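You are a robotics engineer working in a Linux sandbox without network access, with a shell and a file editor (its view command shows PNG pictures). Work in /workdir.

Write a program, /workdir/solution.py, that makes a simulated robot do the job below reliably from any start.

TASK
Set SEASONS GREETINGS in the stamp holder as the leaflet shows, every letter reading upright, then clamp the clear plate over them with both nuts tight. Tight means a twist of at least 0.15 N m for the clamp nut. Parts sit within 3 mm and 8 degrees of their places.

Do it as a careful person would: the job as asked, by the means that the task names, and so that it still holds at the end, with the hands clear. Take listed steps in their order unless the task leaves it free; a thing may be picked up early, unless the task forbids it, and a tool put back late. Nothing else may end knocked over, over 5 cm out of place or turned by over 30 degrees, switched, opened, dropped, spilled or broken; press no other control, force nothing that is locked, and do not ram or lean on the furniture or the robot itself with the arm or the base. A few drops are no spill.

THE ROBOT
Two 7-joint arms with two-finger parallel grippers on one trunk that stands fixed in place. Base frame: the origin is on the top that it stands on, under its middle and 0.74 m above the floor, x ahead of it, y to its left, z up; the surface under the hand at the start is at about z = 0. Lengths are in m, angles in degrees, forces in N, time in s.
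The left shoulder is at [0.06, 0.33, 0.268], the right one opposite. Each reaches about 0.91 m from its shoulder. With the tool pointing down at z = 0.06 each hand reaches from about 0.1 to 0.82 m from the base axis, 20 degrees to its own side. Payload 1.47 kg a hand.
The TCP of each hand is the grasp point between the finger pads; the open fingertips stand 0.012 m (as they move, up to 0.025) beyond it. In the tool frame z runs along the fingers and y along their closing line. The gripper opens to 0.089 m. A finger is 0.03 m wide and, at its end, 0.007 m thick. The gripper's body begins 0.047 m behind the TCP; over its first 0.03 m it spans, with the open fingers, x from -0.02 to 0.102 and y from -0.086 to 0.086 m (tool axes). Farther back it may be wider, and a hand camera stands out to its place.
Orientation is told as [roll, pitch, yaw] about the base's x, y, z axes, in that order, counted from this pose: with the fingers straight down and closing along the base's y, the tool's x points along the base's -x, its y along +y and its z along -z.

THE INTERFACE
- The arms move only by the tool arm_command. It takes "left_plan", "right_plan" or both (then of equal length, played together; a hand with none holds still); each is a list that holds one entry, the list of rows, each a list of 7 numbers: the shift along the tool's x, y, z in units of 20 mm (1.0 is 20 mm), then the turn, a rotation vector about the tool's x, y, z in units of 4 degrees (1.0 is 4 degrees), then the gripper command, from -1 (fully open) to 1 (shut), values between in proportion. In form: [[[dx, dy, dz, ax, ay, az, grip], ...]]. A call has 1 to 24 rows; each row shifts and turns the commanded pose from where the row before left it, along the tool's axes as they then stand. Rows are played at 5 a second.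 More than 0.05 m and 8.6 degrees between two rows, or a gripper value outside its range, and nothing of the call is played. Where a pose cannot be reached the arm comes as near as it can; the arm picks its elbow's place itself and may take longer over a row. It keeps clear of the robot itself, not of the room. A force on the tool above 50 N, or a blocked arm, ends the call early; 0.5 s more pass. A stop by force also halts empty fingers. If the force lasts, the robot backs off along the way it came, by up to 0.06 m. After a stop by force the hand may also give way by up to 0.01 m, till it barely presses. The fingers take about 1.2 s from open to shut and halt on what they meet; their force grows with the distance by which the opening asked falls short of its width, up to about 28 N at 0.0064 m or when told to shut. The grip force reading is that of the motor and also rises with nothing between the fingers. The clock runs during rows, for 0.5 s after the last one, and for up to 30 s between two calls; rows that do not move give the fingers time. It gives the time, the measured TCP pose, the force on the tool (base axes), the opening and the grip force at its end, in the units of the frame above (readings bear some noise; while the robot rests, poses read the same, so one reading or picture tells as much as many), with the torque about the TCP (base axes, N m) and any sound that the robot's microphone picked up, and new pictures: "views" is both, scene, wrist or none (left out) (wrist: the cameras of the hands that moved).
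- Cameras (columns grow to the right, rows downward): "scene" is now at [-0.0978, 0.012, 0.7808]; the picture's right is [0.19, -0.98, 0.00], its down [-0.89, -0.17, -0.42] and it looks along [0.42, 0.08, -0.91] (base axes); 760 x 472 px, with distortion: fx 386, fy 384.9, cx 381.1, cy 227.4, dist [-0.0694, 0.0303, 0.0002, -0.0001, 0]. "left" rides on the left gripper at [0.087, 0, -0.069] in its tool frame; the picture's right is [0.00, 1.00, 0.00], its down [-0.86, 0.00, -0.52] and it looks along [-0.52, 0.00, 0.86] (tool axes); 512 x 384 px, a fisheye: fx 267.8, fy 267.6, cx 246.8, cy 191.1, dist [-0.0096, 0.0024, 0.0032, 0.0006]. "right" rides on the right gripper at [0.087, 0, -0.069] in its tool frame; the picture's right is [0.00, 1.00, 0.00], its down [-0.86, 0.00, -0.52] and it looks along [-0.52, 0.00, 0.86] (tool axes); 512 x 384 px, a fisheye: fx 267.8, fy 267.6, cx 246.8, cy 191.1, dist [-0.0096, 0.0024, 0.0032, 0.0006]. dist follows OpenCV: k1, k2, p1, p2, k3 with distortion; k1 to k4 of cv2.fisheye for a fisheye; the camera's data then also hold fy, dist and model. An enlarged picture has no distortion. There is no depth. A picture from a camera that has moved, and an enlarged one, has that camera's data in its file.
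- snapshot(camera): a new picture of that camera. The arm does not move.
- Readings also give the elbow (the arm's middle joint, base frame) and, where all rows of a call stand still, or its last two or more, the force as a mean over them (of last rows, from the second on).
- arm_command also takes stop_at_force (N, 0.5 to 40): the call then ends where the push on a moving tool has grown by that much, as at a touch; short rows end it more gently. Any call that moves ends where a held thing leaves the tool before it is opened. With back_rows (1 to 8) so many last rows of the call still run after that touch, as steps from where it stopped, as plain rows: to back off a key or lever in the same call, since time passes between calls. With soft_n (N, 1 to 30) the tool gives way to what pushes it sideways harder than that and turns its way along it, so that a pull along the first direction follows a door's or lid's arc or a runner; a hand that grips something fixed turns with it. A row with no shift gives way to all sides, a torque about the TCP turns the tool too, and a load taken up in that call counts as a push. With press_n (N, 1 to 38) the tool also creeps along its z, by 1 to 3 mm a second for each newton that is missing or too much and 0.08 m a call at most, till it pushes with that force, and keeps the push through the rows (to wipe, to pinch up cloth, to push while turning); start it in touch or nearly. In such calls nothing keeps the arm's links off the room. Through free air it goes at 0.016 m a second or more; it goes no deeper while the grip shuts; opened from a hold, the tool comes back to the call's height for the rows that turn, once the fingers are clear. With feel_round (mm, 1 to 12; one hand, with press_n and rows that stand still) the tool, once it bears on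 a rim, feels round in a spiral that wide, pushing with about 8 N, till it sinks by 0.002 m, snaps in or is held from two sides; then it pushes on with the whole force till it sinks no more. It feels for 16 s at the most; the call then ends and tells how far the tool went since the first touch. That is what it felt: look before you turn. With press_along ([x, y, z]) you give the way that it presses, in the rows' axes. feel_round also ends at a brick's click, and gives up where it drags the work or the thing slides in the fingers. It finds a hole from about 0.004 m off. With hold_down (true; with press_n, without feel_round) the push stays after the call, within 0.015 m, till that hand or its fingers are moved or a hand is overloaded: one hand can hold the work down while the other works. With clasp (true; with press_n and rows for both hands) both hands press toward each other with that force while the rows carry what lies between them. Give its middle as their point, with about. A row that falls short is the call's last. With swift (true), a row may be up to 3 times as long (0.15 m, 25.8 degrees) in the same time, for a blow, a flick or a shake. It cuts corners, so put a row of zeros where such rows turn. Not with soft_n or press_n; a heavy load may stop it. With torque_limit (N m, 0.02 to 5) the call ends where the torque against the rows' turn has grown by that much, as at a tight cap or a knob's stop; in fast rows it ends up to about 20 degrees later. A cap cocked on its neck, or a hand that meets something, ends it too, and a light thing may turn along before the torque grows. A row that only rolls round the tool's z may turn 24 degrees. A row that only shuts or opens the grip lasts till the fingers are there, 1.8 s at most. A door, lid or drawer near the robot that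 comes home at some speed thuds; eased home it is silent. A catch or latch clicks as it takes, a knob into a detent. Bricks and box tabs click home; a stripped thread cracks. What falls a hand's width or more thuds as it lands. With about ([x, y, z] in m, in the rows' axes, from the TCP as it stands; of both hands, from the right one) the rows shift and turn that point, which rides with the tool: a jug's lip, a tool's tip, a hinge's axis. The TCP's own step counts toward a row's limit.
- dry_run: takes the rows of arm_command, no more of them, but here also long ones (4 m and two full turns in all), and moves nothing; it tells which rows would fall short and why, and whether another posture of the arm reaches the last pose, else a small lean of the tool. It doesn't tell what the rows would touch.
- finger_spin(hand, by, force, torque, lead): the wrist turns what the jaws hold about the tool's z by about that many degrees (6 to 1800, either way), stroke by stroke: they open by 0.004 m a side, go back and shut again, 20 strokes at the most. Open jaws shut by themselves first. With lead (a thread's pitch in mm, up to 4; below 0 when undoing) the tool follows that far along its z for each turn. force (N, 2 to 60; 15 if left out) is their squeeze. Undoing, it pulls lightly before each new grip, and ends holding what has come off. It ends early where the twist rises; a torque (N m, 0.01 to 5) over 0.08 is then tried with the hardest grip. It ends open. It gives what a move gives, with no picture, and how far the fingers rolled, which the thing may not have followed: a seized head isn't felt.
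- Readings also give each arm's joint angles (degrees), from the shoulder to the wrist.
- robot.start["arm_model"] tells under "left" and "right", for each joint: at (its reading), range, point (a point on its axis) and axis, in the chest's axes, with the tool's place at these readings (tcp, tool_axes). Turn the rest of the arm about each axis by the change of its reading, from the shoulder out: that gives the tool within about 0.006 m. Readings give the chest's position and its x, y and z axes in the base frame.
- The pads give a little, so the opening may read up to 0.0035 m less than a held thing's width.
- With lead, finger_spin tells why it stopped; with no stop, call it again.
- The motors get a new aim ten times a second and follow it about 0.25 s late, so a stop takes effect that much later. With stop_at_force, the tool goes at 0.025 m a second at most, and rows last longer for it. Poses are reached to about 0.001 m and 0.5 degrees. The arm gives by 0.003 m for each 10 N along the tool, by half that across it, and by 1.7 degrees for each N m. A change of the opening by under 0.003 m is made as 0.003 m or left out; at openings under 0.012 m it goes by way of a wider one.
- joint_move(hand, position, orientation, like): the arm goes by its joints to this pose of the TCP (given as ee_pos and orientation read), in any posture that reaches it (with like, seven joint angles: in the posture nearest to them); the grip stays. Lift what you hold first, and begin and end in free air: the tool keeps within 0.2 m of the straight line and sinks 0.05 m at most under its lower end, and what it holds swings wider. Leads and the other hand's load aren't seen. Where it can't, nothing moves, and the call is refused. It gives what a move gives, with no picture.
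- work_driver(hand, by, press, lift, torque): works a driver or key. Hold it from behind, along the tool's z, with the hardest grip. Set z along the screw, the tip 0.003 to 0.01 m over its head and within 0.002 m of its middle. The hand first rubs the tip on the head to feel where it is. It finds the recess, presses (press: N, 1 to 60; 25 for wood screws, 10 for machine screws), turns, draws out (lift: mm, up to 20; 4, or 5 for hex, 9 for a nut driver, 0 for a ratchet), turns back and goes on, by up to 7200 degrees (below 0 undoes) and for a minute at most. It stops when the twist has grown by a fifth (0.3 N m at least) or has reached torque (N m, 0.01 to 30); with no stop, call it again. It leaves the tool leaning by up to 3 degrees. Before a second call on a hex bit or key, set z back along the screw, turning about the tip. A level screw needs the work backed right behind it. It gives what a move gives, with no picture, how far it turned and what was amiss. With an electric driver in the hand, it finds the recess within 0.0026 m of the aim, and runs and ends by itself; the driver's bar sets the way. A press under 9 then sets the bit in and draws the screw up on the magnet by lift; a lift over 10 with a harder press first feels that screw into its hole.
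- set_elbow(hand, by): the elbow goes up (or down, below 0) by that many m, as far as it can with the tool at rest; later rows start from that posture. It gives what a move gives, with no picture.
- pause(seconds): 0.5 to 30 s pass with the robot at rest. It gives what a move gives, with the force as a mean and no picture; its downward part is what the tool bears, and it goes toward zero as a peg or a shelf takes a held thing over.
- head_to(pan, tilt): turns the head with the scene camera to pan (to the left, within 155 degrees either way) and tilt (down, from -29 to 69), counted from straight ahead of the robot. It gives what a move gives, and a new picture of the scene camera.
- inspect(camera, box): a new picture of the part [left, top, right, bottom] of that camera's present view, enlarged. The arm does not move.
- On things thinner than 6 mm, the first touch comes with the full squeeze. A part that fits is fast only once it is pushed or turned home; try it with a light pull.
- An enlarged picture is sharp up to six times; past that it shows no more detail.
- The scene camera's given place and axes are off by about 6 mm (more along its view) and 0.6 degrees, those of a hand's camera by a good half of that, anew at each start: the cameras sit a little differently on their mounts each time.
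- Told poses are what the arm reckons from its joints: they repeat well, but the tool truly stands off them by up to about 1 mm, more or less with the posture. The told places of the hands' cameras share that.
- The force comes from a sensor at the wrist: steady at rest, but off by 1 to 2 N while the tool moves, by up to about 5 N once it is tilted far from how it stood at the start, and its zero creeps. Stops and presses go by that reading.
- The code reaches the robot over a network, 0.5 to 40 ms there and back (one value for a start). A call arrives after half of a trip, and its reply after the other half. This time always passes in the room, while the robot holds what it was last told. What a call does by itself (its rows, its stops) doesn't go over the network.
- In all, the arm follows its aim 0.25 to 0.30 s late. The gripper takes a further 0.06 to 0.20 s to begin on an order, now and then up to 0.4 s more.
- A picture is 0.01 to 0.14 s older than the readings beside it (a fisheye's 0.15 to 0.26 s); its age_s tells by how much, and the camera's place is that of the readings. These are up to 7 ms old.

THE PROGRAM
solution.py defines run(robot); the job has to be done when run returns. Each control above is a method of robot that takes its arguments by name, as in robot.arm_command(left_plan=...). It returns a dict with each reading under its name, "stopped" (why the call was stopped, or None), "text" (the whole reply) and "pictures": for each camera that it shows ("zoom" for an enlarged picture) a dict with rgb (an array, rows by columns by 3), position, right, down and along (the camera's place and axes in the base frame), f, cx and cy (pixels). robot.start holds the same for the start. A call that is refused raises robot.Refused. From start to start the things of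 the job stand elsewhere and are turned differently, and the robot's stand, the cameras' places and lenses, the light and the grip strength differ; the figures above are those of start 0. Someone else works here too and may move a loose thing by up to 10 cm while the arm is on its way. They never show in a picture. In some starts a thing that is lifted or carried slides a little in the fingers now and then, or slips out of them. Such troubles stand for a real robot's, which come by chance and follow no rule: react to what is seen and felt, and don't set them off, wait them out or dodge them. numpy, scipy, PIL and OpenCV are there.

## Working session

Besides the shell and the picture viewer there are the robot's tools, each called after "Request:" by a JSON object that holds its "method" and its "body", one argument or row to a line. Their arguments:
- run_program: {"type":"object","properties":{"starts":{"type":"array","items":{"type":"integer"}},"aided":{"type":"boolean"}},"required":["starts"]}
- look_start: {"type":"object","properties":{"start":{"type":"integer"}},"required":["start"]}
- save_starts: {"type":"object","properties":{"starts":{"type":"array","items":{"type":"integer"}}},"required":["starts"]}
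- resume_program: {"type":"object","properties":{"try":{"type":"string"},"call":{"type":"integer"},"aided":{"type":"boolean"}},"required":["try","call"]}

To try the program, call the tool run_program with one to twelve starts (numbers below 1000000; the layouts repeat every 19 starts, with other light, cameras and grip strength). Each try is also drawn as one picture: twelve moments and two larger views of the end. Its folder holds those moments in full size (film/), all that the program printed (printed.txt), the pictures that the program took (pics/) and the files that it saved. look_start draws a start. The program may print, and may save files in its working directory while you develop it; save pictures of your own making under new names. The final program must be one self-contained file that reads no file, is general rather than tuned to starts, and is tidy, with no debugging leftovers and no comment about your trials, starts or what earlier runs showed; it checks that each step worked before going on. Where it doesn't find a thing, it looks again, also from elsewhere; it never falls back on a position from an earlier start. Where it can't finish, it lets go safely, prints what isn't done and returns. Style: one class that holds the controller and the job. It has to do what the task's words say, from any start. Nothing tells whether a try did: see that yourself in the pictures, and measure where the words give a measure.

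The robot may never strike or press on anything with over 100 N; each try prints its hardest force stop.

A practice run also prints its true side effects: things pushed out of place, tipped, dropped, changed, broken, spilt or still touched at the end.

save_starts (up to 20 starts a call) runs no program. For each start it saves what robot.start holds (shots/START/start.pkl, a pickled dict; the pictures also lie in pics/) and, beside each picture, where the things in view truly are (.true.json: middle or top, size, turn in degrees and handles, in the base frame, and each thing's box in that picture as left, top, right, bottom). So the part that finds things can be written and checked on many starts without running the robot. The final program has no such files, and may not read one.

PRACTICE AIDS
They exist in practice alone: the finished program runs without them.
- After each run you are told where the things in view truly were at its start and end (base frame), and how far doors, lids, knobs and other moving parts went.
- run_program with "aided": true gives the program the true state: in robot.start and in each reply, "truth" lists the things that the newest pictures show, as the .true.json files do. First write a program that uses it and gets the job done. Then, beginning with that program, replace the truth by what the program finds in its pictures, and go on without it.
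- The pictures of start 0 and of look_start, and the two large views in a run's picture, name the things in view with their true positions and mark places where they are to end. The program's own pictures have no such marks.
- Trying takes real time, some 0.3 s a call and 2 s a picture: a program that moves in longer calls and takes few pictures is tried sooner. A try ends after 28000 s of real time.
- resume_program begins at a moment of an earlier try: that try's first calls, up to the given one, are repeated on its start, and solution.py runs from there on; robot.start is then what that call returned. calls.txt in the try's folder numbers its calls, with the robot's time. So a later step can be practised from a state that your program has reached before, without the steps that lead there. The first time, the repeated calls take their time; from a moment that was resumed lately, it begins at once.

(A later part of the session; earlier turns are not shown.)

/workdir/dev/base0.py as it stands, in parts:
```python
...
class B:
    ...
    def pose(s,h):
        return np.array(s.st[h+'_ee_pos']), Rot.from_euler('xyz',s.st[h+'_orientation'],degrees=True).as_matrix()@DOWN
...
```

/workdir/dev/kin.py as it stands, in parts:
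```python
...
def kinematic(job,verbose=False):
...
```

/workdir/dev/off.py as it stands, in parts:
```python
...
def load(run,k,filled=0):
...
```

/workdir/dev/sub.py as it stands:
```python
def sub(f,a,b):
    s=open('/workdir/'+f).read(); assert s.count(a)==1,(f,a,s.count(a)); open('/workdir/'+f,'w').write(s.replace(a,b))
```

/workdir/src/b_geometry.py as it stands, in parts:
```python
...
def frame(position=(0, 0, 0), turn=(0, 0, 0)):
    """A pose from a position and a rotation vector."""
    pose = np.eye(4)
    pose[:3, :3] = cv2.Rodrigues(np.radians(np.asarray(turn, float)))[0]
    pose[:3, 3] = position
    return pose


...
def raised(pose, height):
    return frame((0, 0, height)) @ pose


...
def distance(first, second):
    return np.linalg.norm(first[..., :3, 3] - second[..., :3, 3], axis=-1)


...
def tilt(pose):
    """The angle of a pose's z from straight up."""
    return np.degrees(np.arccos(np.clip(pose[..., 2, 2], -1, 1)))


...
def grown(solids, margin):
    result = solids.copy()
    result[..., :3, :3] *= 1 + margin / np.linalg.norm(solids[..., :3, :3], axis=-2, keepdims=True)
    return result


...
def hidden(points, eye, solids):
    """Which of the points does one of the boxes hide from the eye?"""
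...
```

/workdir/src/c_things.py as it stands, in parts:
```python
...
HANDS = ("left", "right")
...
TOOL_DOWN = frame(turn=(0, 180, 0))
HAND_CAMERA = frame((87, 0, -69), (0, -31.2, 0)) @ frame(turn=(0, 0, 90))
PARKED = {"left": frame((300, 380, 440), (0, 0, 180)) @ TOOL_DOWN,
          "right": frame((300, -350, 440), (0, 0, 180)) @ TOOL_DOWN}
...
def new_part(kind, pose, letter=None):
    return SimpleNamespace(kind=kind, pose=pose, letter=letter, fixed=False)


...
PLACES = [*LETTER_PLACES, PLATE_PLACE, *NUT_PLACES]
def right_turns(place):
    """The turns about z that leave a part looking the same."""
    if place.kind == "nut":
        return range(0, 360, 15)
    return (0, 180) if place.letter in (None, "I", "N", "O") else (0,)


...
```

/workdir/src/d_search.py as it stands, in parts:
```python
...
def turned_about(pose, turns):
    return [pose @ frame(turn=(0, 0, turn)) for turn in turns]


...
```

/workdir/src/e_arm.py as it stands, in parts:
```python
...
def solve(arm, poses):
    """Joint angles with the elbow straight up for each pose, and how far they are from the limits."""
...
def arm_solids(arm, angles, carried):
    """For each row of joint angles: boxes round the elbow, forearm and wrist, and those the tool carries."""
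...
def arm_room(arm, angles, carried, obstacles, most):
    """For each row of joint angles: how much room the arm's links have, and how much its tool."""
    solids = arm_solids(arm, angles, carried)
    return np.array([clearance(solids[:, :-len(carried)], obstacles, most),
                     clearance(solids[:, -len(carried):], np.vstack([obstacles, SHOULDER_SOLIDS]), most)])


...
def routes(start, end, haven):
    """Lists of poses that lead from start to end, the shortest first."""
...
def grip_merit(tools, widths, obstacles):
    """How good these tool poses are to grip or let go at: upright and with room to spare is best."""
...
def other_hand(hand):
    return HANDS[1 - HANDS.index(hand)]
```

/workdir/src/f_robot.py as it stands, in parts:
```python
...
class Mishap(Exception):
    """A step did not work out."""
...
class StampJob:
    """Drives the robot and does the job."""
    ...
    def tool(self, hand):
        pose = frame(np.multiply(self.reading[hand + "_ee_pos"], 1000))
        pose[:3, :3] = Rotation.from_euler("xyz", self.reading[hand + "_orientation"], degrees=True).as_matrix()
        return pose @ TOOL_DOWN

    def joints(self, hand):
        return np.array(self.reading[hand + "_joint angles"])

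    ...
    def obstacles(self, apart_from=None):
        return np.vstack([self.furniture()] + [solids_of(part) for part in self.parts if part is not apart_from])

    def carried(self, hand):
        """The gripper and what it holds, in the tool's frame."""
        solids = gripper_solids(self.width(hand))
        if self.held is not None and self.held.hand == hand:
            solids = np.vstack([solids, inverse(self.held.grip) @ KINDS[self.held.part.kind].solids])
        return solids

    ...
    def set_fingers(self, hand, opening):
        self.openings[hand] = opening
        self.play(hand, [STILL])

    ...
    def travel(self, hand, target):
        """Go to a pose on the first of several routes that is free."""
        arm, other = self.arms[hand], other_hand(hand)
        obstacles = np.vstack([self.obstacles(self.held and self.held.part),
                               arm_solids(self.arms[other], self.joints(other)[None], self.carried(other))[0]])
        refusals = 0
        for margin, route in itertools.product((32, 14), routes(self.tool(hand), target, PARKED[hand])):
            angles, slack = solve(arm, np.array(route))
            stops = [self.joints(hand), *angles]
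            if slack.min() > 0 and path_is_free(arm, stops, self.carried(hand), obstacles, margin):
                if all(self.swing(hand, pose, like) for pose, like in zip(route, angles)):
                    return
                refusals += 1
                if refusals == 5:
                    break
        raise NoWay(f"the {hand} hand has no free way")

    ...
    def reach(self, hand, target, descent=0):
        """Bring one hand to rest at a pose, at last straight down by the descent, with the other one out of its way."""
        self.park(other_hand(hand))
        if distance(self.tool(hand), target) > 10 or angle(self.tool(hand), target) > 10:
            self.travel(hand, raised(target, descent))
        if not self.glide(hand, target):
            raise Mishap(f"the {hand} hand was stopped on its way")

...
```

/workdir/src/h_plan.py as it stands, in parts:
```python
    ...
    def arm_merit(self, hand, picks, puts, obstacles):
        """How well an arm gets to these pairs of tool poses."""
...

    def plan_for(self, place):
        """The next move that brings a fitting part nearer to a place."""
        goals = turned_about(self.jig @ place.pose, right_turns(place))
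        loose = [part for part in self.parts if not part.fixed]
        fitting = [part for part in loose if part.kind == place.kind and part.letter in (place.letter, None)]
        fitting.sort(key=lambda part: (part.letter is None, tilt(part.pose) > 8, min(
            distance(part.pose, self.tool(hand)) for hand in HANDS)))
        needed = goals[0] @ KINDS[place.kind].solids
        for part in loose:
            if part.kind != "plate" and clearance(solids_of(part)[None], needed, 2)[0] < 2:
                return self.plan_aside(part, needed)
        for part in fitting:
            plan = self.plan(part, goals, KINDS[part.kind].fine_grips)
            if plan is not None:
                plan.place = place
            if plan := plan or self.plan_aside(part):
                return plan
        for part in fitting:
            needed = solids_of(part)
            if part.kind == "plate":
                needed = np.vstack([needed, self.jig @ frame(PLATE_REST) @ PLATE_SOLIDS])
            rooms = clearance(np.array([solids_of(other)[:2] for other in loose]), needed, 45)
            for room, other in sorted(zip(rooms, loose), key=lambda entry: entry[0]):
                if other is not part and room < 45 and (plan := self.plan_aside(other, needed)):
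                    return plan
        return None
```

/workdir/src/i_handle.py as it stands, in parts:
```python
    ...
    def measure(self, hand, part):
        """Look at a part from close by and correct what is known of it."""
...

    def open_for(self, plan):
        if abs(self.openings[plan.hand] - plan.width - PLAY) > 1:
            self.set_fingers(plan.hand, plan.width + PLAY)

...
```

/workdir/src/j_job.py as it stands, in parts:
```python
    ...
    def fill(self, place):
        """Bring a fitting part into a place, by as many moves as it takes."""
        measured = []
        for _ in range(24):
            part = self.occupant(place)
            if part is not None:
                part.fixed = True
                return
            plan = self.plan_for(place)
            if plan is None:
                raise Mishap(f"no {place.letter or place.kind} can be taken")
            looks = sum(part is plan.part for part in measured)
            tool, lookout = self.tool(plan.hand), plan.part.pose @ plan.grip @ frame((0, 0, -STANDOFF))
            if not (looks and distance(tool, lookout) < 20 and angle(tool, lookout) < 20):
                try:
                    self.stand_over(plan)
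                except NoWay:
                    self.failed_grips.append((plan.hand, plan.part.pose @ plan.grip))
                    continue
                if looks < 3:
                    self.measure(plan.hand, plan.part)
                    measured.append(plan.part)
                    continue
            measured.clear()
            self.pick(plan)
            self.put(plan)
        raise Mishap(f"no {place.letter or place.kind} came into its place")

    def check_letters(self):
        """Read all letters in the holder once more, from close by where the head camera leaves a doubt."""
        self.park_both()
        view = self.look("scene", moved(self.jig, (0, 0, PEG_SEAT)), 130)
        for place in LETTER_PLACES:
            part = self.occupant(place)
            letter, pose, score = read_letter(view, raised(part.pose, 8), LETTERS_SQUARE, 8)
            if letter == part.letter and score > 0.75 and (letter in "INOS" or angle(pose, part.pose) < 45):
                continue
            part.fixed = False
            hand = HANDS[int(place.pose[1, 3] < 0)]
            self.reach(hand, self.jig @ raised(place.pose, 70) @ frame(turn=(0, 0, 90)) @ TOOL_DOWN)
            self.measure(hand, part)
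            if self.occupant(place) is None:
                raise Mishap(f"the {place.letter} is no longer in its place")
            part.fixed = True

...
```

View /workdir/scratch/a.png

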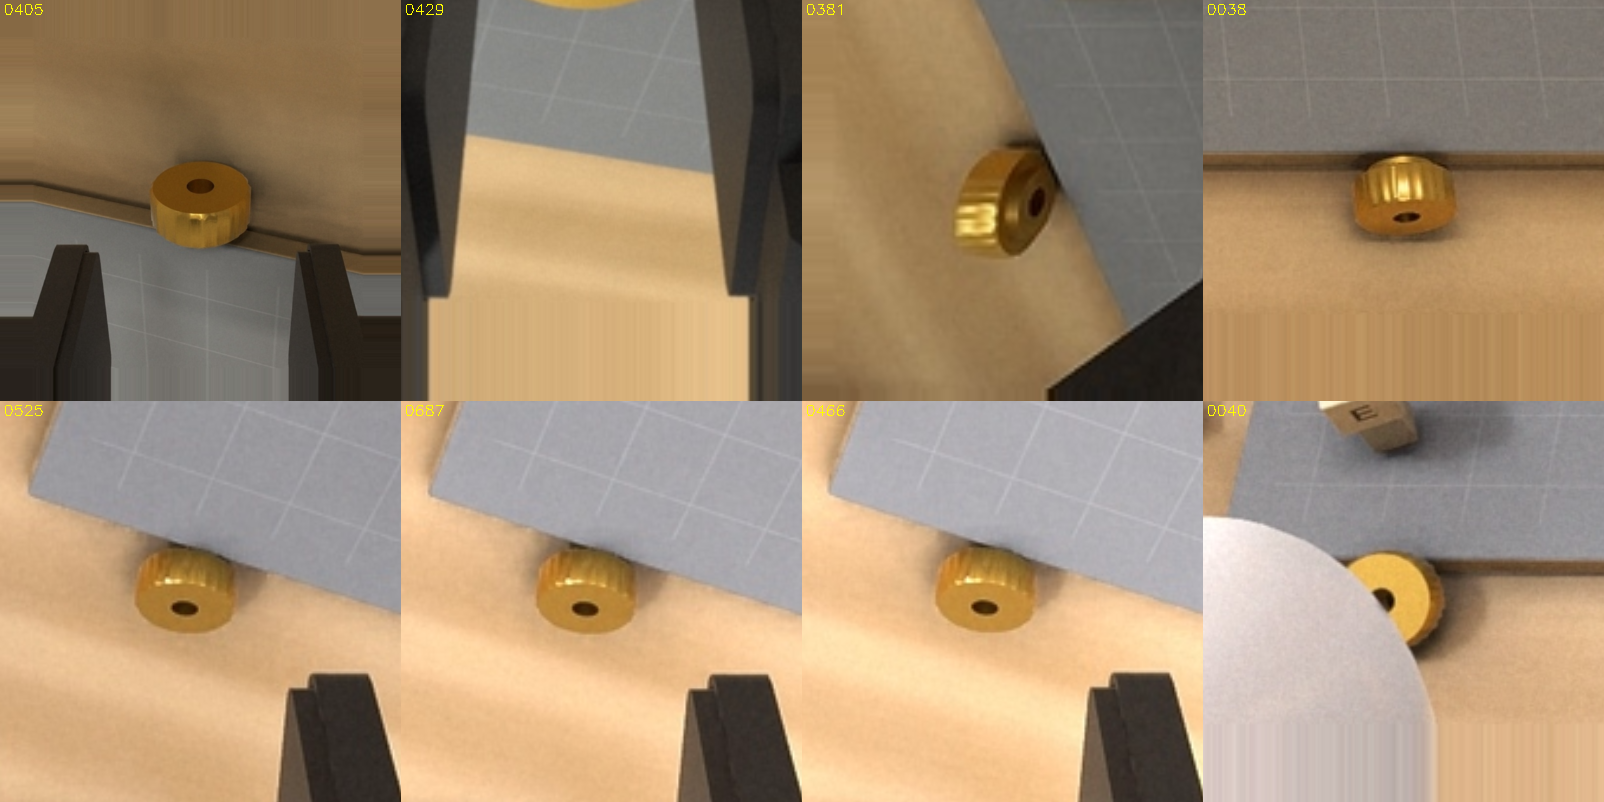

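```bash
cd /workdir; cat > /tmp/o5.py <<'E'
exec(open('/workdir/dev/kin.py').read().split("if __name__")[0])
job=load('034_start60',0,0)
orig=StampJob.travel
def tr(self,hand,target):
    try: orig(self,hand,target)
    except NoWay:
        arm, other = self.arms[hand], other_hand(hand)
        A=self.obstacles(self.held and self.held.part); B=arm_solids(self.arms[other], self.joints(other)[None], self.carried(other))[0]
        print('joints',self.joints(hand))
        for route in routes(self.tool(hand), target, PARKED[hand]):
            angles, slack = solve(arm, np.array(route)); stops=[self.joints(hand),*angles]
            path = np.vstack([np.linspace(s, e, 2 + int(np.abs(e - s).max() / 1.5)) for s, e in zip(stops, stops[1:])])
            r=arm_room(arm,path,self.carried(hand),A,14); r2=arm_room(arm,path,self.carried(hand),B,14)
            print(slack,'fixed',r[:,0],r.min(1),r[:,-1],r.argmin(1),len(path),'arm',r2[:,0],r2.min(1),angles[-1])
        raise
StampJob.travel=tr
print(kinematic(job).split('\n')[0])
E
python3 /tmp/o5.py | head -14
```

```text
joints [ 78.2  53.7   0.   56.3  -3.4  71.9 -51.6]
[31.5] fixed [14.   9.7] [-0.2  0.7] [12.9 14. ] [75 62] 132 arm [14.   9.7] [14.   0.7] [ 80.1  22.6   0.  120.5 -51.9  71.1 143.5]
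[32.5 31.5] fixed [14.   9.7] [  2.2 -24.9] [12.9 14. ] [38 71] 133 arm [14.   9.7] [ 14.  -24.9] [ 80.1  22.6   0.  120.5 -51.9  71.1 143.5]
[18.  34.5 31.5] fixed [14.   9.7] [-0.2  1.4] [13. 14.] [68 65] 138 arm [14.   9.7] [14.   1.4] [ 80.1  22.6   0.  120.5 -51.9  71.1 143.5]
[36.3 31.5] fixed [14.   9.7] [  1.3 -25.2] [12.9 14. ] [33 67] 133 arm [14.   9.7] [ 14.  -25.2] [ 80.1  22.6   0.  120.5 -51.9  71.1 143.5]
[11.4 38.4 31.5] fixed [14.   9.7] [-0.5  2.4] [13. 14.] [64 68] 143 arm [14.   9.7] [14.   2.4] [ 80.1  22.6   0.  120.5 -51.9  71.1 143.5]
[45.  31.5] fixed [14.   9.7] [  0.2 -25.9] [12.9 14. ] [26 60] 133 arm [14.   9.7] [ 14.  -25.9] [ 80.1  22.6   0.  120.5 -51.9  71.1 143.5]
[-100.    46.3   31.5] fixed [14.   9.7] [-2.9  0. ] [13. 14.] [93 31] 167 arm [14.   9.7] [ 0.7 -5.7] [ 80.1  22.6   0.  120.5 -51.9  71.1 143.5]
[21.3 31.5 31.5] fixed [14.   9.7] [-0.1  0.8] [13. 14.] [77 63] 136 arm [14.   9.7] [14.   0.8] [ 80.1  22.6   0.  120.5 -51.9  71.1 143.5]
[21.3 65.6 31.5 31.5] fixed [14.   9.7] [13.   9.7] [13. 14.] [165   0] 168 arm [14.   9.7] [10.2  9.7] [ 80.1  22.6   0.  120.5 -51.9  71.1 143.5]
[26.6 28.3 31.5] fixed [14.   9.7] [-23.2 -55.5] [13. 14.] [53 45] 142 arm [14.   9.7] [ 14.  -55.5] [ 80.1  22.6   0.  120.5 -51.9  71.1 143.5]
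[26.6 65.6 28.3 31.5] fixed [14.   9.7] [-20.4 -49.1] [13. 14.] [168   4] 176 arm [14.   9.7] [ 14.  -49.1] [ 80.1  22.6   0.  120.5 -51.9  71.1 143.5]
[10.6 34.9 31.5] fixed [14.   9.7] [13.   1.9] [13. 14.] [147 117] 148 arm [14.   9.7] [14.   9.7] [ 80.1  22.6   0.  120.5 -51.9  71.1 143.5]
[10.6 65.6 34.9 31.5] fixed [14.   9.7] [13.  -4.3] [13. 14.] [180 172] 181 arm [14.   9.7] [11.5  9.7] [ 80.1  22.6   0.  120.5 -51.9  71.1 143.5]
```

```bash
cd /workdir; python3 - <<'E'
exec(open('dev/sub.py').read())
sub('src/f_robot.py','itertools.product((32, 14), routes','itertools.product((32, 14, 8), routes')
sub('src/h_plan.py','''    def plan_for(self, place):
        """The next move that brings a fitting part nearer to a place."""
        goals = turned_about(self.jig @ place.pose, right_turns(place))
        loose = [part for part in self.parts if not part.fixed]
        fitting = [part for part in loose if part.kind == place.kind and part.letter in (place.letter, None)]
        fitting.sort(key=lambda part: (part.letter is None, tilt(part.pose) > 8, min(
            distance(part.pose, self.tool(hand)) for hand in HANDS)))
''','''    def fitting(self, place):
        """The loose parts that fit a place or may fit it, the easiest first."""
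        parts = [part for part in self.parts
                 if not part.fixed and part.kind == place.kind and part.letter in (place.letter, None)]
        return sorted(parts, key=lambda part: (part.letter is None, tilt(part.pose) > 8,
                                               min(distance(part.pose, self.tool(hand)) for hand in HANDS)))

    def plan_for(self, place):
        """The next move that brings a fitting part nearer to a place."""
        goals = turned_about(self.jig @ place.pose, right_turns(place))
        loose, fitting = [part for part in self.parts if not part.fixed], self.fitting(place)
''')
sub('src/i_handle.py','''    def open_for(self, plan):''','''    def examine(self, part):
        """Measure a part from wherever a hand gets a good view of it."""
        middle, obstacles = part.pose[:3, 3], self.obstacles(part)
        tools = np.array([frame(middle, (0, 0, yaw)) @ frame(turn=(0, lean, 0)) @ TOOL_DOWN @ frame((0, 0, -90))
                          for yaw in range(0, 360, 30) for lean in (-20, 0, 20)])
        blind = [hidden(middle[None], eye, grown(obstacles, -1))[0] for eye in (tools @ HAND_CAMERA)[:, :3, 3]]
        merit = np.where(blind, -np.inf, grip_merit(tools, np.full(len(tools), 36), obstacles))
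        merit = np.array([merit + self.arm_merit(hand, tools, tools, obstacles) for hand in HANDS])
        if not np.isfinite(merit.max()):
            raise Mishap(f"no hand gets a view of a {part.kind}")
        side, index = np.unravel_index(np.argmax(merit), merit.shape)
        self.set_fingers(HANDS[side], 36)
        self.reach(HANDS[side], tools[index])
        self.measure(HANDS[side], part)

    def open_for(self, plan):''')
sub('src/j_job.py','''            if plan is None:
                raise Mishap(f"no {place.letter or place.kind} can be taken")
            looks''','''            if plan is None:
                unseen = [part for part in self.fitting(place) if not any(part is other for other in measured)]
                if not unseen:
                    raise Mishap(f"no {place.letter or place.kind} can be taken")
                self.examine(unseen[0])
                measured.append(unseen[0])
                continue
            looks''')
sub('src/j_job.py','''            hand = HANDS[int(place.pose[1, 3] < 0)]
            self.reach(hand, self.jig @ raised(place.pose, 70) @ frame(turn=(0, 0, 90)) @ TOOL_DOWN)
            self.measure(hand, part)
''','''            self.examine(part)
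''')
E
python3 dev/build.py dev/tail.py
cat > /tmp/o6.py <<'E'
exec(open('/workdir/dev/kin.py').read().split("if __name__")[0])
for run in ('034_start59','034_start71'):
    job=load(run,0,0); job.set_fingers=lambda *a:None; job.measure=lambda *a:None
    job.reach=lambda h,t:print(h[0],t[:3,3].round(),round(180-tilt(t)),end='; ')
    job.parts.append(new_part('peg',job.jig@PLACES[3].pose,'S'))
    for p in job.parts:
        if p.letter and p is not job.parts[-1] and p.pose[0,3]>200: continue
        print(p.kind,p.pose[:3,3].round(),end=': ')
        try: job.examine(p)
        except Mishap as e: print(e,end='')
        print()
print(kinematic(load('034_start60',0,0)).split('\n')[0])
E
python3 /tmp/o6.py
```

```text
1867 lines
nut [ 171. -120.    8.]: l [ 171. -120.   98.] 0; 
plate [183.  94.  13.]: r [183.  94. 103.] 0; 
nut [ 219. -202.    9.]: r [ 246. -187.   94.] 20; 
peg [528.  82.  12.]: l [528.  82. 102.] 0; 
peg [472. 268.  18.]: l [472. 268. 108.] 0; 
peg [411. -40.  40.]: r [411. -40. 130.] 0; 
peg [188. 274.  37.]: l [214. 259. 122.] 20; 
nut [56. 96.  8.]: l [56. 96. 98.] 0; 
nut [ 91. -53.   8.]: l [ 91. -53.  98.] 0; 
peg [152. 250.  37.]: l [178. 235. 122.] 20; 
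plate [181. -40.  18.]: l [181. -40. 108.] 0; 
peg [453. 269.   8.]: l [453. 269.  98.] 0; 
peg [457. 207.   8.]: l [457. 207.  98.] 0; 
peg [311. -40.  40.]: r [311. -40. 130.] 0; 
OK 22s swings 88
```

Request:
{"method": "run_program", "body": {
  "starts": [79,83,61,66,68,69,73,57,62,72,75,67]
}}

```text
start 79: the program ran to its end; ended at 1331 s after 714 calls; force stops 0; side effects: none; picture: runs/035_start79/film.png
truly, at the start (base frame, m): peg letter s middle [0.488, 0.245, 0.028], turned 148.0 degrees; peg letter e middle [0.265, 0.341, 0.028], turned -69.0 degrees; peg letter a middle [0.249, -0.232, 0.028], turned -17.0 degrees; peg letter s middle [0.478, 0.136, 0.028], turned 50.0 degrees; peg letter o middle [0.406, -0.254, 0.028], turned 91.0 degrees; peg letter n middle [0.316, -0.185, 0.028], turned -91.0 degrees; peg letter s middle [0.5, -0.083, 0.028], turned -108.0 degrees; peg letter g middle [0.3, 0.208, 0.028], turned 120.0 degrees; peg letter r middle [0.503, 0.028, 0.028], turned 91.0 degrees; peg letter e middle [0.4, -0.213, 0.032], turned 0.0 degrees; peg letter e middle [0.268, 0.415, 0.008], turned 108.0 degrees; peg letter t middle [0.419, 0.374, 0.028], turned -39.0 degrees; peg letter i middle [0.326, 0.103, 0.028], turned 166.0 degrees; peg letter n middle [0.509, 0.364, 0.028], turned -86.0 degrees; peg letter g middle [0.337, -0.249, 0.028], turned 118.0 degrees; peg letter s middle [0.487, -0.121, 0.028], turned 44.0 degrees
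truly, at the end (base frame, m): peg letter s middle [0.411, 0.121, 0.03], turned -90.0 degrees; peg letter e middle [0.411, 0.101, 0.031], turned -90.0 degrees; peg letter a middle [0.411, 0.08, 0.031], turned -90.0 degrees; peg letter s middle [0.411, 0.06, 0.03], turned -90.0 degrees; peg letter o middle [0.411, 0.041, 0.03], turned 90.0 degrees; peg letter n middle [0.411, 0.02, 0.03], turned -90.0 degrees; peg letter s middle [0.411, 0.0, 0.03], turned -90.0 degrees; peg letter g middle [0.37, 0.141, 0.03], turned -90.0 degrees; peg letter r middle [0.369, 0.12, 0.03], turned -90.0 degrees; peg letter e middle [0.369, 0.101, 0.03], turned -90.0 degrees; peg letter e middle [0.369, 0.081, 0.03], turned -90.0 degrees; peg letter t middle [0.369, 0.06, 0.03], turned -90.0 degrees; peg letter i middle [0.369, 0.041, 0.03], turned -91.0 degrees; peg letter n middle [0.369, 0.021, 0.03], turned -90.0 degrees; peg letter g middle [0.369, 0.001, 0.03], turned -90.0 degrees; peg letter s middle [0.369, -0.019, 0.03], turned -90.0 degrees
Trouble: no nut came into its place
The letters are set and the plate is clamped.

start 83: the program ran to its end; ended at 997 s after 464 calls; force stops 0; side effects: none; picture: runs/035_start83/film.png
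truly, at the start (base frame, m): peg letter s middle [0.401, 0.129, 0.028], turned -106.0 degrees; peg letter e middle [0.41, 0.306, 0.028], turned -81.0 degrees; peg letter a middle [0.252, -0.256, 0.028], turned -147.0 degrees; peg letter s middle [0.455, 0.221, 0.028], turned -92.0 degrees; peg letter o middle [0.438, -0.291, 0.028], turned 31.0 degrees; peg letter n middle [0.428, -0.223, 0.028], turned 100.0 degrees; peg letter s middle [0.441, 0.013, 0.028], turned 136.0 degrees; peg letter g middle [0.458, 0.309, 0.028], turned -153.0 degrees; peg letter r middle [0.35, 0.187, 0.032], turned -90.0 degrees; peg letter e middle [0.392, -0.294, 0.028], turned 132.0 degrees; peg letter e middle [0.252, 0.23, 0.028], turned 100.0 degrees; peg letter t middle [0.405, 0.235, 0.032], turned -180.0 degrees; peg letter i middle [0.257, -0.194, 0.028], turned 34.0 degrees; peg letter n middle [0.279, 0.329, 0.028], turned -119.0 degrees; peg letter g middle [0.223, -0.303, 0.028], turned -18.0 degrees; peg letter s middle [0.475, -0.023, 0.019], turned 90.0 degrees
truly, at the end (base frame, m): peg letter s middle [0.361, -0.05, 0.031], turned -90.0 degrees; peg letter e middle [0.319, 0.05, 0.03], turned -90.0 degrees; peg letter a middle [0.361, 0.03, 0.03], turned -90.0 degrees; peg letter s middle [0.361, 0.07, 0.03], turned -90.0 degrees; peg letter o middle [0.36, -0.01, 0.031], turned 90.0 degrees; peg letter n middle [0.361, -0.03, 0.031], turned 90.0 degrees; peg letter s middle [0.361, 0.01, 0.03], turned -90.0 degrees; peg letter g middle [0.319, -0.05, 0.031], turned -90.0 degrees; peg letter r middle [0.319, 0.07, 0.031], turned -90.0 degrees; peg letter e middle [0.319, 0.03, 0.031], turned -90.0 degrees; peg letter e middle [0.361, 0.05, 0.03], turned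 -90.0 degrees; peg letter t middle [0.319, 0.01, 0.031], turned -90.0 degrees; peg letter i middle [0.319, -0.01, 0.031], turned 90.0 degrees; peg letter n middle [0.319, -0.03, 0.031], turned -90.0 degrees; peg letter g middle [0.319, 0.09, 0.031], turned -90.0 degrees; peg letter s middle [0.319, -0.07, 0.031], turned -90.0 degrees
The letters are set and the plate is clamped.

start 61: the program ran to its end; ended at 970 s after 456 calls; force stops 0; side effects: none; picture: runs/035_start61/film.png
truly, at the start (base frame, m): peg letter s middle [0.315, -0.164, 0.028], turned 97.0 degrees; peg letter e middle [0.496, 0.201, 0.028], turned 93.0 degrees; peg letter a middle [0.4, -0.265, 0.032], turned -90.0 degrees; peg letter s middle [0.476, 0.11, 0.028], turned -178.0 degrees; peg letter o middle [0.31, -0.311, 0.028], turned -55.0 degrees; peg letter n middle [0.489, -0.33, 0.028], turned -95.0 degrees; peg letter s middle [0.307, -0.233, 0.028], turned 54.0 degrees; peg letter g middle [0.484, 0.328, 0.008], turned -95.0 degrees; peg letter r middle [0.487, 0.031, 0.028], turned 24.0 degrees; peg letter e middle [0.4, -0.313, 0.032], turned 0.0 degrees; peg letter e middle [0.37, 0.268, 0.028], turned -83.0 degrees; peg letter t middle [0.428, 0.259, 0.028], turned -19.0 degrees; peg letter i middle [0.308, -0.081, 0.028], turned -13.0 degrees; peg letter n middle [0.307, 0.259, 0.028], turned -27.0 degrees; peg letter g middle [0.446, -0.352, 0.028], turned -140.0 degrees; peg letter s middle [0.501, -0.252, 0.028], turned -148.0 degrees
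truly, at the end (base frame, m): peg letter s middle [0.411, -0.1, 0.03], turned -90.0 degrees; peg letter e middle [0.41, 0.0, 0.03], turned -90.0 degrees; peg letter a middle [0.411, -0.02, 0.03], turned -90.0 degrees; peg letter s middle [0.411, -0.04, 0.03], turned -90.0 degrees; peg letter o middle [0.411, -0.06, 0.031], turned -90.0 degrees; peg letter n middle [0.411, -0.08, 0.031], turned -90.0 degrees; peg letter s middle [0.411, 0.019, 0.03], turned -90.0 degrees; peg letter g middle [0.369, -0.101, 0.03], turned -90.0 degrees; peg letter r middle [0.369, 0.019, 0.03], turned -90.0 degrees; peg letter e middle [0.369, -0.02, 0.03], turned -90.0 degrees; peg letter e middle [0.369, -0.001, 0.03], turned -90.0 degrees; peg letter t middle [0.369, -0.041, 0.03], turned -90.0 degrees; peg letter i middle [0.369, -0.061, 0.03], turned -90.0 degrees; peg letter n middle [0.369, -0.081, 0.03], turned -90.0 degrees; peg letter g middle [0.369, 0.039, 0.03], turned -90.0 degrees; peg letter s middle [0.369, -0.121, 0.031], turned -90.0 degrees
The letters are set and the plate is clamped.

start 66: the program ran to its end; ended at 1195 s after 545 calls; force stops 0; side effects: none; picture: runs/035_start66/film.png
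truly, at the start (base frame, m): peg letter s middle [0.308, 0.24, 0.028], turned -168.0 degrees; peg letter e middle [0.446, 0.357, 0.028], turned -69.0 degrees; peg letter a middle [0.473, -0.295, 0.008], turned -100.0 degrees; peg letter s middle [0.503, 0.193, 0.028], turned -113.0 degrees; peg letter o middle [0.547, -0.206, 0.008], turned -136.0 degrees; peg letter n middle [0.303, -0.147, 0.028], turned -174.0 degrees; peg letter s middle [0.509, -0.071, 0.028], turned 48.0 degrees; peg letter g middle [0.312, 0.355, 0.028], turned 153.0 degrees; peg letter r middle [0.454, 0.144, 0.028], turned -104.0 degrees; peg letter e middle [0.362, -0.258, 0.028], turned 78.0 degrees; peg letter e middle [0.352, 0.379, 0.028], turned 149.0 degrees; peg letter t middle [0.502, 0.369, 0.028], turned 6.0 degrees; peg letter i middle [0.501, -0.141, 0.028], turned 67.0 degrees; peg letter n middle [0.506, 0.286, 0.028], turned 119.0 degrees; peg letter g middle [0.304, -0.312, 0.008], turned 53.0 degrees; peg letter s middle [0.311, -0.116, 0.028], turned 88.0 degrees
truly, at the end (base frame, m): peg letter s middle [0.411, 0.12, 0.03], turned -90.0 degrees; peg letter e middle [0.411, 0.1, 0.031], turned -90.0 degrees; peg letter a middle [0.411, 0.08, 0.031], turned -90.0 degrees; peg letter s middle [0.411, 0.06, 0.031], turned -90.0 degrees; peg letter o middle [0.411, 0.04, 0.031], turned -90.0 degrees; peg letter n middle [0.411, 0.02, 0.03], turned -90.0 degrees; peg letter s middle [0.411, 0.0, 0.03], turned -90.0 degrees; peg letter g middle [0.37, 0.14, 0.03], turned -90.0 degrees; peg letter r middle [0.37, 0.121, 0.03], turned -90.0 degrees; peg letter e middle [0.369, 0.08, 0.03], turned -90.0 degrees; peg letter e middle [0.37, 0.1, 0.03], turned -90.0 degrees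; peg letter t middle [0.369, 0.061, 0.03], turned -90.0 degrees; peg letter i middle [0.369, 0.041, 0.03], turned 90.0 degrees; peg letter n middle [0.369, 0.021, 0.03], turned 90.0 degrees; peg letter g middle [0.369, 0.0, 0.03], turned -90.0 degrees; peg letter s middle [0.369, -0.02, 0.03], turned -90.0 degrees
The letters are set and the plate is clamped.

start 68: the program ran to its end; ended at 1046 s after 489 calls; force stops 0; side effects: none; picture: runs/035_start68/film.png
truly, at the start (base frame, m): peg letter s middle [0.453, 0.065, 0.028], turned -88.0 degrees; peg letter e middle [0.184, 0.295, 0.028], turned 5.0 degrees; peg letter a middle [0.35, -0.215, 0.032], turned -90.0 degrees; peg letter s middle [0.412, 0.139, 0.028], turned -119.0 degrees; peg letter o middle [0.441, -0.265, 0.028], turned 89.0 degrees; peg letter n middle [0.398, -0.295, 0.028], turned -148.0 degrees; peg letter s middle [0.455, -0.046, 0.028], turned 179.0 degrees; peg letter g middle [0.274, 0.316, 0.028], turned -10.0 degrees; peg letter r middle [0.408, -0.023, 0.028], turned 35.0 degrees; peg letter e middle [0.35, -0.263, 0.032], turned 0.0 degrees; peg letter e middle [0.394, 0.308, 0.028], turned 151.0 degrees; peg letter t middle [0.306, 0.322, 0.028], turned 165.0 degrees; peg letter i middle [0.269, -0.17, 0.028], turned -67.0 degrees; peg letter n middle [0.459, 0.232, 0.028], turned -155.0 degrees; peg letter g middle [0.254, -0.21, 0.028], turned -14.0 degrees; peg letter s middle [0.423, -0.095, 0.028], turned -141.0 degrees
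truly, at the end (base frame, m): peg letter s middle [0.361, 0.01, 0.03], turned -91.0 degrees; peg letter e middle [0.319, 0.05, 0.03], turned -90.0 degrees; peg letter a middle [0.361, 0.029, 0.031], turned -90.0 degrees; peg letter s middle [0.361, 0.069, 0.03], turned -90.0 degrees; peg letter o middle [0.361, -0.01, 0.031], turned 90.0 degrees; peg letter n middle [0.319, -0.03, 0.031], turned -90.0 degrees; peg letter s middle [0.319, -0.07, 0.031], turned -90.0 degrees; peg letter g middle [0.319, -0.05, 0.031], turned -90.0 degrees; peg letter r middle [0.319, 0.069, 0.03], turned -90.0 degrees; peg letter e middle [0.319, 0.029, 0.03], turned -90.0 degrees; peg letter e middle [0.361, 0.05, 0.03], turned -90.0 degrees; peg letter t middle [0.319, 0.009, 0.03], turned -90.0 degrees; peg letter i middle [0.319, -0.01, 0.031], turned -90.0 degrees; peg letter n middle [0.361, -0.031, 0.031], turned 90.0 degrees; peg letter g middle [0.319, 0.09, 0.03], turned -90.0 degrees; peg letter s middle [0.361, -0.051, 0.031], turned -90.0 degrees
Trouble: no nut came into its place
The letters are set and the plate is clamped.

start 69: the program ran to its end; ended at 1089 s after 500 calls; force stops 0; side effects: none; picture: runs/035_start69/film.png
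truly, at the start (base frame, m): peg letter s middle [0.494, 0.14, 0.028], turned -125.0 degrees; peg letter e middle [0.509, 0.346, 0.028], turned -14.0 degrees; peg letter a middle [0.461, -0.252, 0.028], turned 65.0 degrees; peg letter s middle [0.309, 0.047, 0.028], turned 151.0 degrees; peg letter o middle [0.266, -0.247, 0.028], turned 121.0 degrees; peg letter n middle [0.304, 0.111, 0.028], turned 93.0 degrees; peg letter s middle [0.48, -0.154, 0.028], turned 1.0 degrees; peg letter g middle [0.412, 0.359, 0.028], turned 3.0 degrees; peg letter r middle [0.502, 0.234, 0.028], turned 58.0 degrees; peg letter e middle [0.4, -0.213, 0.032], turned 0.0 degrees; peg letter e middle [0.311, 0.326, 0.028], turned 51.0 degrees; peg letter t middle [0.353, 0.377, 0.028], turned 117.0 degrees; peg letter i middle [0.32, -0.102, 0.028], turned 101.0 degrees; peg letter n middle [0.277, 0.362, 0.028], turned -132.0 degrees; peg letter g middle [0.546, -0.194, 0.008], turned 55.0 degrees; peg letter s middle [0.482, 0.091, 0.028], turned 104.0 degrees
truly, at the end (base frame, m): peg letter s middle [0.369, -0.02, 0.031], turned -90.0 degrees; peg letter e middle [0.369, 0.1, 0.031], turned -90.0 degrees; peg letter a middle [0.411, 0.08, 0.03], turned -90.0 degrees; peg letter s middle [0.411, 0.0, 0.03], turned -90.0 degrees; peg letter o middle [0.411, 0.04, 0.03], turned 90.0 degrees; peg letter n middle [0.411, 0.02, 0.03], turned 90.0 degrees; peg letter s middle [0.411, 0.12, 0.03], turned -90.0 degrees; peg letter g middle [0.369, 0.14, 0.031], turned -90.0 degrees; peg letter r middle [0.369, 0.12, 0.031], turned -90.0 degrees; peg letter e middle [0.369, 0.08, 0.031], turned -90.0 degrees; peg letter e middle [0.411, 0.1, 0.03], turned -90.0 degrees; peg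 letter t middle [0.369, 0.06, 0.031], turned -90.0 degrees; peg letter i middle [0.369, 0.04, 0.031], turned 90.0 degrees; peg letter n middle [0.369, 0.02, 0.031], turned -90.0 degrees; peg letter g middle [0.369, 0.0, 0.031], turned -90.0 degrees; peg letter s middle [0.411, 0.06, 0.03], turned -90.0 degrees
Trouble: a nut is not where it was seen
The letters are set and the plate is clamped.

start 73: the program ran to its end; ended at 944 s after 429 calls; force stops 0; side effects: none; picture: runs/035_start73/film.png
truly, at the start (base frame, m): peg letter s middle [0.468, 0.198, 0.028], turned 38.0 degrees; peg letter e middle [0.303, 0.346, 0.028], turned -120.0 degrees; peg letter a middle [0.497, -0.246, 0.028], turned -39.0 degrees; peg letter s middle [0.501, 0.16, 0.028], turned -55.0 degrees; peg letter o middle [0.5, -0.174, 0.028], turned -170.0 degrees; peg letter n middle [0.455, -0.165, 0.032], turned -90.0 degrees; peg letter s middle [0.33, 0.008, 0.028], turned 117.0 degrees; peg letter g middle [0.486, 0.329, 0.028], turned 136.0 degrees; peg letter r middle [0.468, 0.0, 0.028], turned 49.0 degrees; peg letter e middle [0.353, -0.256, 0.028], turned 35.0 degrees; peg letter e middle [0.249, 0.345, 0.028], turned -46.0 degrees; peg letter t middle [0.452, 0.373, 0.028], turned -27.0 degrees; peg letter i middle [0.337, -0.088, 0.028], turned -156.0 degrees; peg letter n middle [0.304, 0.293, 0.028], turned -78.0 degrees; peg letter g middle [0.306, -0.207, 0.028], turned 56.0 degrees; peg letter s middle [0.489, -0.071, 0.028], turned -68.0 degrees
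truly, at the end (base frame, m): peg letter s middle [0.411, 0.12, 0.03], turned -90.0 degrees; peg letter e middle [0.411, 0.1, 0.031], turned -90.0 degrees; peg letter a middle [0.411, 0.08, 0.031], turned -90.0 degrees; peg letter s middle [0.369, -0.02, 0.03], turned -90.0 degrees; peg letter o middle [0.411, 0.04, 0.031], turned -90.0 degrees; peg letter n middle [0.411, 0.02, 0.031], turned -90.0 degrees; peg letter s middle [0.411, 0.06, 0.031], turned -90.0 degrees; peg letter g middle [0.369, 0.0, 0.031], turned -90.0 degrees; peg letter r middle [0.369, 0.12, 0.031], turned -90.0 degrees; peg letter e middle [0.369, 0.08, 0.031], turned -90.0 degrees; peg letter e middle [0.369, 0.1, 0.031], turned -90.0 degrees; peg letter t middle [0.369, 0.06, 0.031], turned -90.0 degrees; peg letter i middle [0.369, 0.04, 0.031], turned -90.0 degrees; peg letter n middle [0.369, 0.02, 0.031], turned -90.0 degrees; peg letter g middle [0.369, 0.14, 0.031], turned -90.0 degrees; peg letter s middle [0.411, 0.0, 0.03], turned -90.0 degrees
The letters are set and the plate is clamped.

start 57: the program ran to its end; ended at 982 s after 460 calls; force stops 0; side effects: none; picture: runs/035_start57/film.png
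truly, at the start (base frame, m): peg letter s middle [0.399, 0.128, 0.028], turned -3.0 degrees; peg letter e middle [0.293, 0.307, 0.028], turned 160.0 degrees; peg letter a middle [0.233, -0.286, 0.028], turned 174.0 degrees; peg letter s middle [0.405, 0.187, 0.032], turned -90.0 degrees; peg letter o middle [0.306, -0.309, 0.028], turned 4.0 degrees; peg letter n middle [0.442, -0.265, 0.028], turned 29.0 degrees; peg letter s middle [0.445, -0.21, 0.028], turned -90.0 degrees; peg letter g middle [0.231, 0.303, 0.028], turned -90.0 degrees; peg letter r middle [0.423, -0.043, 0.028], turned 175.0 degrees; peg letter e middle [0.374, -0.301, 0.028], turned -45.0 degrees; peg letter e middle [0.371, 0.329, 0.028], turned -65.0 degrees; peg letter t middle [0.405, 0.235, 0.032], turned -180.0 degrees; peg letter i middle [0.259, -0.03, 0.028], turned -91.0 degrees; peg letter n middle [0.441, 0.272, 0.028], turned 37.0 degrees; peg letter g middle [0.254, -0.151, 0.028], turned -65.0 degrees; peg letter s middle [0.28, -0.101, 0.028], turned -173.0 degrees
truly, at the end (base frame, m): peg letter s middle [0.361, 0.01, 0.03], turned -90.0 degrees; peg letter e middle [0.361, 0.05, 0.031], turned -90.0 degrees; peg letter a middle [0.361, 0.03, 0.031], turned -91.0 degrees; peg letter s middle [0.319, -0.07, 0.03], turned -90.0 degrees; peg letter o middle [0.361, -0.01, 0.031], turned 90.0 degrees; peg letter n middle [0.36, -0.03, 0.031], turned 90.0 degrees; peg letter s middle [0.361, 0.07, 0.031], turned -90.0 degrees; peg letter g middle [0.319, -0.05, 0.03], turned -90.0 degrees; peg letter r middle [0.319, 0.07, 0.031], turned -90.0 degrees; peg letter e middle [0.319, 0.03, 0.03], turned -90.0 degrees; peg letter e middle [0.319, 0.05, 0.03], turned -90.0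 degrees; peg letter t middle [0.319, 0.01, 0.03], turned -90.0 degrees; peg letter i middle [0.319, -0.01, 0.03], turned -90.0 degrees; peg letter n middle [0.319, -0.03, 0.03], turned -90.0 degrees; peg letter g middle [0.32, 0.09, 0.031], turned -90.0 degrees; peg letter s middle [0.36, -0.05, 0.03], turned -90.0 degrees
The letters are set and the plate is clamped.

start 62: the program ran to its end; ended at 822 s after 603 calls; force stops 0; side effects: none; picture: runs/035_start62/film.png
truly, at the start (base frame, m): peg letter s middle [0.444, 0.179, 0.028], turned 127.0 degrees; peg letter e middle [0.251, 0.155, 0.028], turned -63.0 degrees; peg letter a middle [0.503, -0.243, 0.018], turned -144.0 degrees; peg letter s middle [0.4, 0.143, 0.028], turned -3.0 degrees; peg letter o middle [0.265, -0.256, 0.028], turned 122.0 degrees; peg letter n middle [0.354, -0.242, 0.028], turned 128.0 degrees; peg letter s middle [0.42, 0.019, 0.028], turned 93.0 degrees; peg letter g middle [0.323, 0.37, 0.028], turned 50.0 degrees; peg letter r middle [0.458, 0.276, 0.028], turned -105.0 degrees; peg letter e middle [0.253, 0.051, 0.028], turned -25.0 degrees; peg letter e middle [0.244, 0.359, 0.028], turned -107.0 degrees; peg letter t middle [0.458, 0.374, 0.028], turned 40.0 degrees; peg letter i middle [0.295, -0.117, 0.032], turned -90.0 degrees; peg letter n middle [0.414, 0.358, 0.028], turned -19.0 degrees; peg letter g middle [0.199, -0.248, 0.028], turned 94.0 degrees; peg letter s middle [0.451, -0.008, 0.028], turned 72.0 degrees
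truly, at the end (base frame, m): peg letter s middle [0.361, 0.12, 0.031], turned -90.0 degrees; peg letter e middle [0.36, 0.1, 0.031], turned -90.0 degrees; peg letter a middle [0.36, 0.08, 0.031], turned -90.0 degrees; peg letter s middle [0.319, -0.021, 0.031], turned -90.0 degrees; peg letter o middle [0.361, 0.04, 0.031], turned -90.0 degrees; peg letter n middle [0.36, 0.019, 0.031], turned 90.0 degrees; peg letter s middle [0.361, 0.06, 0.031], turned -90.0 degrees; peg letter g middle [0.318, -0.001, 0.031], turned -90.0 degrees; peg letter r middle [0.319, 0.12, 0.031], turned -90.0 degrees; peg letter e middle [0.319, 0.1, 0.031], turned -89.0 degrees; peg letter e middle [0.319, 0.08, 0.031], turned -90.0 degrees; peg letter t middle [0.318, 0.059, 0.031], turned -90.0 degrees; peg letter i middle [0.319, 0.039, 0.031], turned -90.0 degrees; peg letter n middle [0.319, 0.019, 0.031], turned -90.0 degrees; peg letter g middle [0.318, 0.139, 0.031], turned -90.0 degrees; peg letter s middle [0.361, 0.0, 0.031], turned -90.0 degrees
Trouble: a plate is not where it was seen
Trouble: a plate is not where it was seen
Trouble: a plate is not where it was seen
Trouble: a plate is not where it was seen
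Trouble: no hand gets a view of a plate
Trouble: no hand gets a view of a plate
Trouble: no hand gets a view of a plate
Trouble: no hand gets a view of a plate
Trouble: a plate is not where it was seen
Trouble: no hand gets a view of a plate
Not done: set the plate, set the nut, set the nut, tighten the nuts

start 72: the program ran to its end; ended at 1083 s after 498 calls; force stops 0; side effects: none; picture: runs/035_start72/film.png
truly, at the start (base frame, m): peg letter s middle [0.482, -0.081, 0.028], turned 5.0 degrees; peg letter e middle [0.315, 0.287, 0.028], turned -24.0 degrees; peg letter a middle [0.492, -0.163, 0.028], turned 81.0 degrees; peg letter s middle [0.486, 0.272, 0.028], turned 134.0 degrees; peg letter o middle [0.323, -0.223, 0.028], turned 176.0 degrees; peg letter n middle [0.401, -0.247, 0.028], turned -54.0 degrees; peg letter s middle [0.485, 0.059, 0.028], turned -40.0 degrees; peg letter g middle [0.27, 0.437, 0.018], turned -93.0 degrees; peg letter r middle [0.482, 0.119, 0.028], turned -34.0 degrees; peg letter e middle [0.276, -0.228, 0.028], turned -97.0 degrees; peg letter e middle [0.506, 0.307, 0.028], turned -19.0 degrees; peg letter t middle [0.483, 0.352, 0.028], turned 117.0 degrees; peg letter i middle [0.318, -0.061, 0.028], turned -44.0 degrees; peg letter n middle [0.354, 0.358, 0.028], turned 5.0 degrees; peg letter g middle [0.455, -0.248, 0.028], turned -27.0 degrees; peg letter s middle [0.525, 0.004, 0.02], turned -46.0 degrees
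truly, at the end (base frame, m): peg letter s middle [0.411, 0.0, 0.031], turned -90.0 degrees; peg letter e middle [0.411, 0.099, 0.031], turned -90.0 degrees; peg letter a middle [0.411, 0.079, 0.031], turned -90.0 degrees; peg letter s middle [0.411, 0.12, 0.031], turned -90.0 degrees; peg letter o middle [0.411, 0.04, 0.031], turned -90.0 degrees; peg letter n middle [0.411, 0.019, 0.031], turned -90.0 degrees; peg letter s middle [0.411, 0.059, 0.031], turned -90.0 degrees; peg letter g middle [0.369, 0.0, 0.03], turned -90.0 degrees; peg letter r middle [0.369, 0.12, 0.03], turned -90.0 degrees; peg letter e middle [0.369, 0.08, 0.03], turned -90.0 degrees; peg letter e middle [0.37, 0.1, 0.03], turned -90.0 degrees; peg letter t middle [0.369, 0.06, 0.03], turned -90.0 degrees; peg letter i middle [0.369, 0.04, 0.03], turned 90.0 degrees; peg letter n middle [0.369, 0.02, 0.03], turned -90.0 degrees; peg letter g middle [0.37, 0.14, 0.03], turned -90.0 degrees; peg letter s middle [0.369, -0.02, 0.03], turned -90.0 degrees
The letters are set and the plate is clamped.

start 75: the program ran to its end; ended at 1263 s after 590 calls; force stops 0; side effects: none; picture: runs/035_start75/film.png
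truly, at the start (base frame, m): peg letter s middle [0.451, 0.157, 0.028], turned -82.0 degrees; peg letter e middle [0.239, 0.351, 0.028], turned -152.0 degrees; peg letter a middle [0.4, -0.165, 0.032], turned -90.0 degrees; peg letter s middle [0.498, 0.235, 0.028], turned 145.0 degrees; peg letter o middle [0.345, -0.213, 0.032], turned -90.0 degrees; peg letter n middle [0.493, -0.246, 0.028], turned 116.0 degrees; peg letter s middle [0.486, 0.011, 0.028], turned 150.0 degrees; peg letter g middle [0.343, 0.378, 0.028], turned -161.0 degrees; peg letter r middle [0.499, 0.06, 0.028], turned -72.0 degrees; peg letter e middle [0.264, -0.254, 0.028], turned -93.0 degrees; peg letter e middle [0.458, 0.364, 0.028], turned -168.0 degrees; peg letter t middle [0.303, 0.347, 0.028], turned 120.0 degrees; peg letter i middle [0.526, -0.136, 0.016], turned 89.0 degrees; peg letter n middle [0.345, 0.333, 0.032], turned -90.0 degrees; peg letter g middle [0.528, -0.167, 0.008], turned -52.0 degrees; peg letter s middle [0.455, -0.037, 0.028], turned 6.0 degrees
truly, at the end (base frame, m): peg letter s middle [0.411, 0.06, 0.03], turned -90.0 degrees; peg letter e middle [0.369, 0.1, 0.03], turned -90.0 degrees; peg letter a middle [0.411, 0.08, 0.031], turned -90.0 degrees; peg letter s middle [0.411, 0.119, 0.03], turned -90.0 degrees; peg letter o middle [0.41, 0.04, 0.031], turned -90.0 degrees; peg letter n middle [0.411, 0.02, 0.031], turned 90.0 degrees; peg letter s middle [0.369, -0.021, 0.031], turned -90.0 degrees; peg letter g middle [0.369, 0.139, 0.03], turned -90.0 degrees; peg letter r middle [0.369, 0.119, 0.03], turned -90.0 degrees; peg letter e middle [0.369, 0.08, 0.03], turned -90.0 degrees; peg letter e middle [0.411, 0.1, 0.031], turned -90.0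 degrees; peg letter t middle [0.369, 0.06, 0.03], turned -90.0 degrees; peg letter i middle [0.368, 0.039, 0.03], turned 90.0 degrees; peg letter n middle [0.369, 0.019, 0.03], turned -90.0 degrees; peg letter g middle [0.369, -0.001, 0.03], turned -90.0 degrees; peg letter s middle [0.411, -0.001, 0.031], turned -90.0 degrees
Trouble: the left hand has no free way
Trouble: the left hand was stopped on its way
Trouble: no G can be taken
The letters are set and the plate is clamped.

start 67: the program ran to its end; ended at 1155 s after 632 calls; force stops 0; side effects: none; picture: runs/035_start67/film.png
truly, at the start (base frame, m): peg letter s middle [0.506, 0.25, 0.028], turned 75.0 degrees; peg letter e middle [0.299, 0.394, 0.028], turned -171.0 degrees; peg letter a middle [0.36, -0.197, 0.028], turned -38.0 degrees; peg letter s middle [0.455, 0.243, 0.028], turned 22.0 degrees; peg letter o middle [0.487, -0.17, 0.028], turned 51.0 degrees; peg letter n middle [0.416, -0.203, 0.028], turned -39.0 degrees; peg letter s middle [0.418, -0.041, 0.028], turned -17.0 degrees; peg letter g middle [0.371, 0.425, 0.028], turned -96.0 degrees; peg letter r middle [0.449, 0.201, 0.028], turned -79.0 degrees; peg letter e middle [0.283, -0.179, 0.028], turned -36.0 degrees; peg letter e middle [0.484, 0.408, 0.028], turned -15.0 degrees; peg letter t middle [0.455, 0.335, 0.032], turned 180.0 degrees; peg letter i middle [0.476, 0.053, 0.028], turned -41.0 degrees; peg letter n middle [0.301, 0.356, 0.028], turned -67.0 degrees; peg letter g middle [0.345, -0.115, 0.032], turned -90.0 degrees; peg letter s middle [0.503, 0.138, 0.028], turned -14.0 degrees
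truly, at the end (base frame, m): peg letter s middle [0.368, 0.031, 0.031], turned -90.0 degrees; peg letter e middle [0.369, 0.151, 0.03], turned -90.0 degrees; peg letter a middle [0.411, 0.13, 0.03], turned -90.0 degrees; peg letter s middle [0.411, 0.11, 0.03], turned -90.0 degrees; peg letter o middle [0.411, 0.09, 0.03], turned 90.0 degrees; peg letter n middle [0.411, 0.07, 0.03], turned -90.0 degrees; peg letter s middle [0.41, 0.051, 0.03], turned -90.0 degrees; peg letter g middle [0.369, 0.051, 0.031], turned -90.0 degrees; peg letter r middle [0.369, 0.171, 0.031], turned -90.0 degrees; peg letter e middle [0.369, 0.131, 0.031], turned -90.0 degrees; peg letter e middle [0.411, 0.15, 0.03], turned -90.0 degrees; peg letter t middle [0.369, 0.111, 0.031], turned -90.0 degrees; peg letter i middle [0.369, 0.091, 0.031], turned -90.0 degrees; peg letter n middle [0.368, 0.071, 0.031], turned -90.0 degrees; peg letter g middle [0.369, 0.191, 0.031], turned -90.0 degrees; peg letter s middle [0.411, 0.17, 0.03], turned -90.0 degrees
Trouble: the peg is not between the fingers
Trouble: the right hand was stopped on its way
Trouble: the left hand was stopped on its way
Trouble: no nut can be taken
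Trouble: no nut can be taken
The letters are set and the plate is clamped.
```

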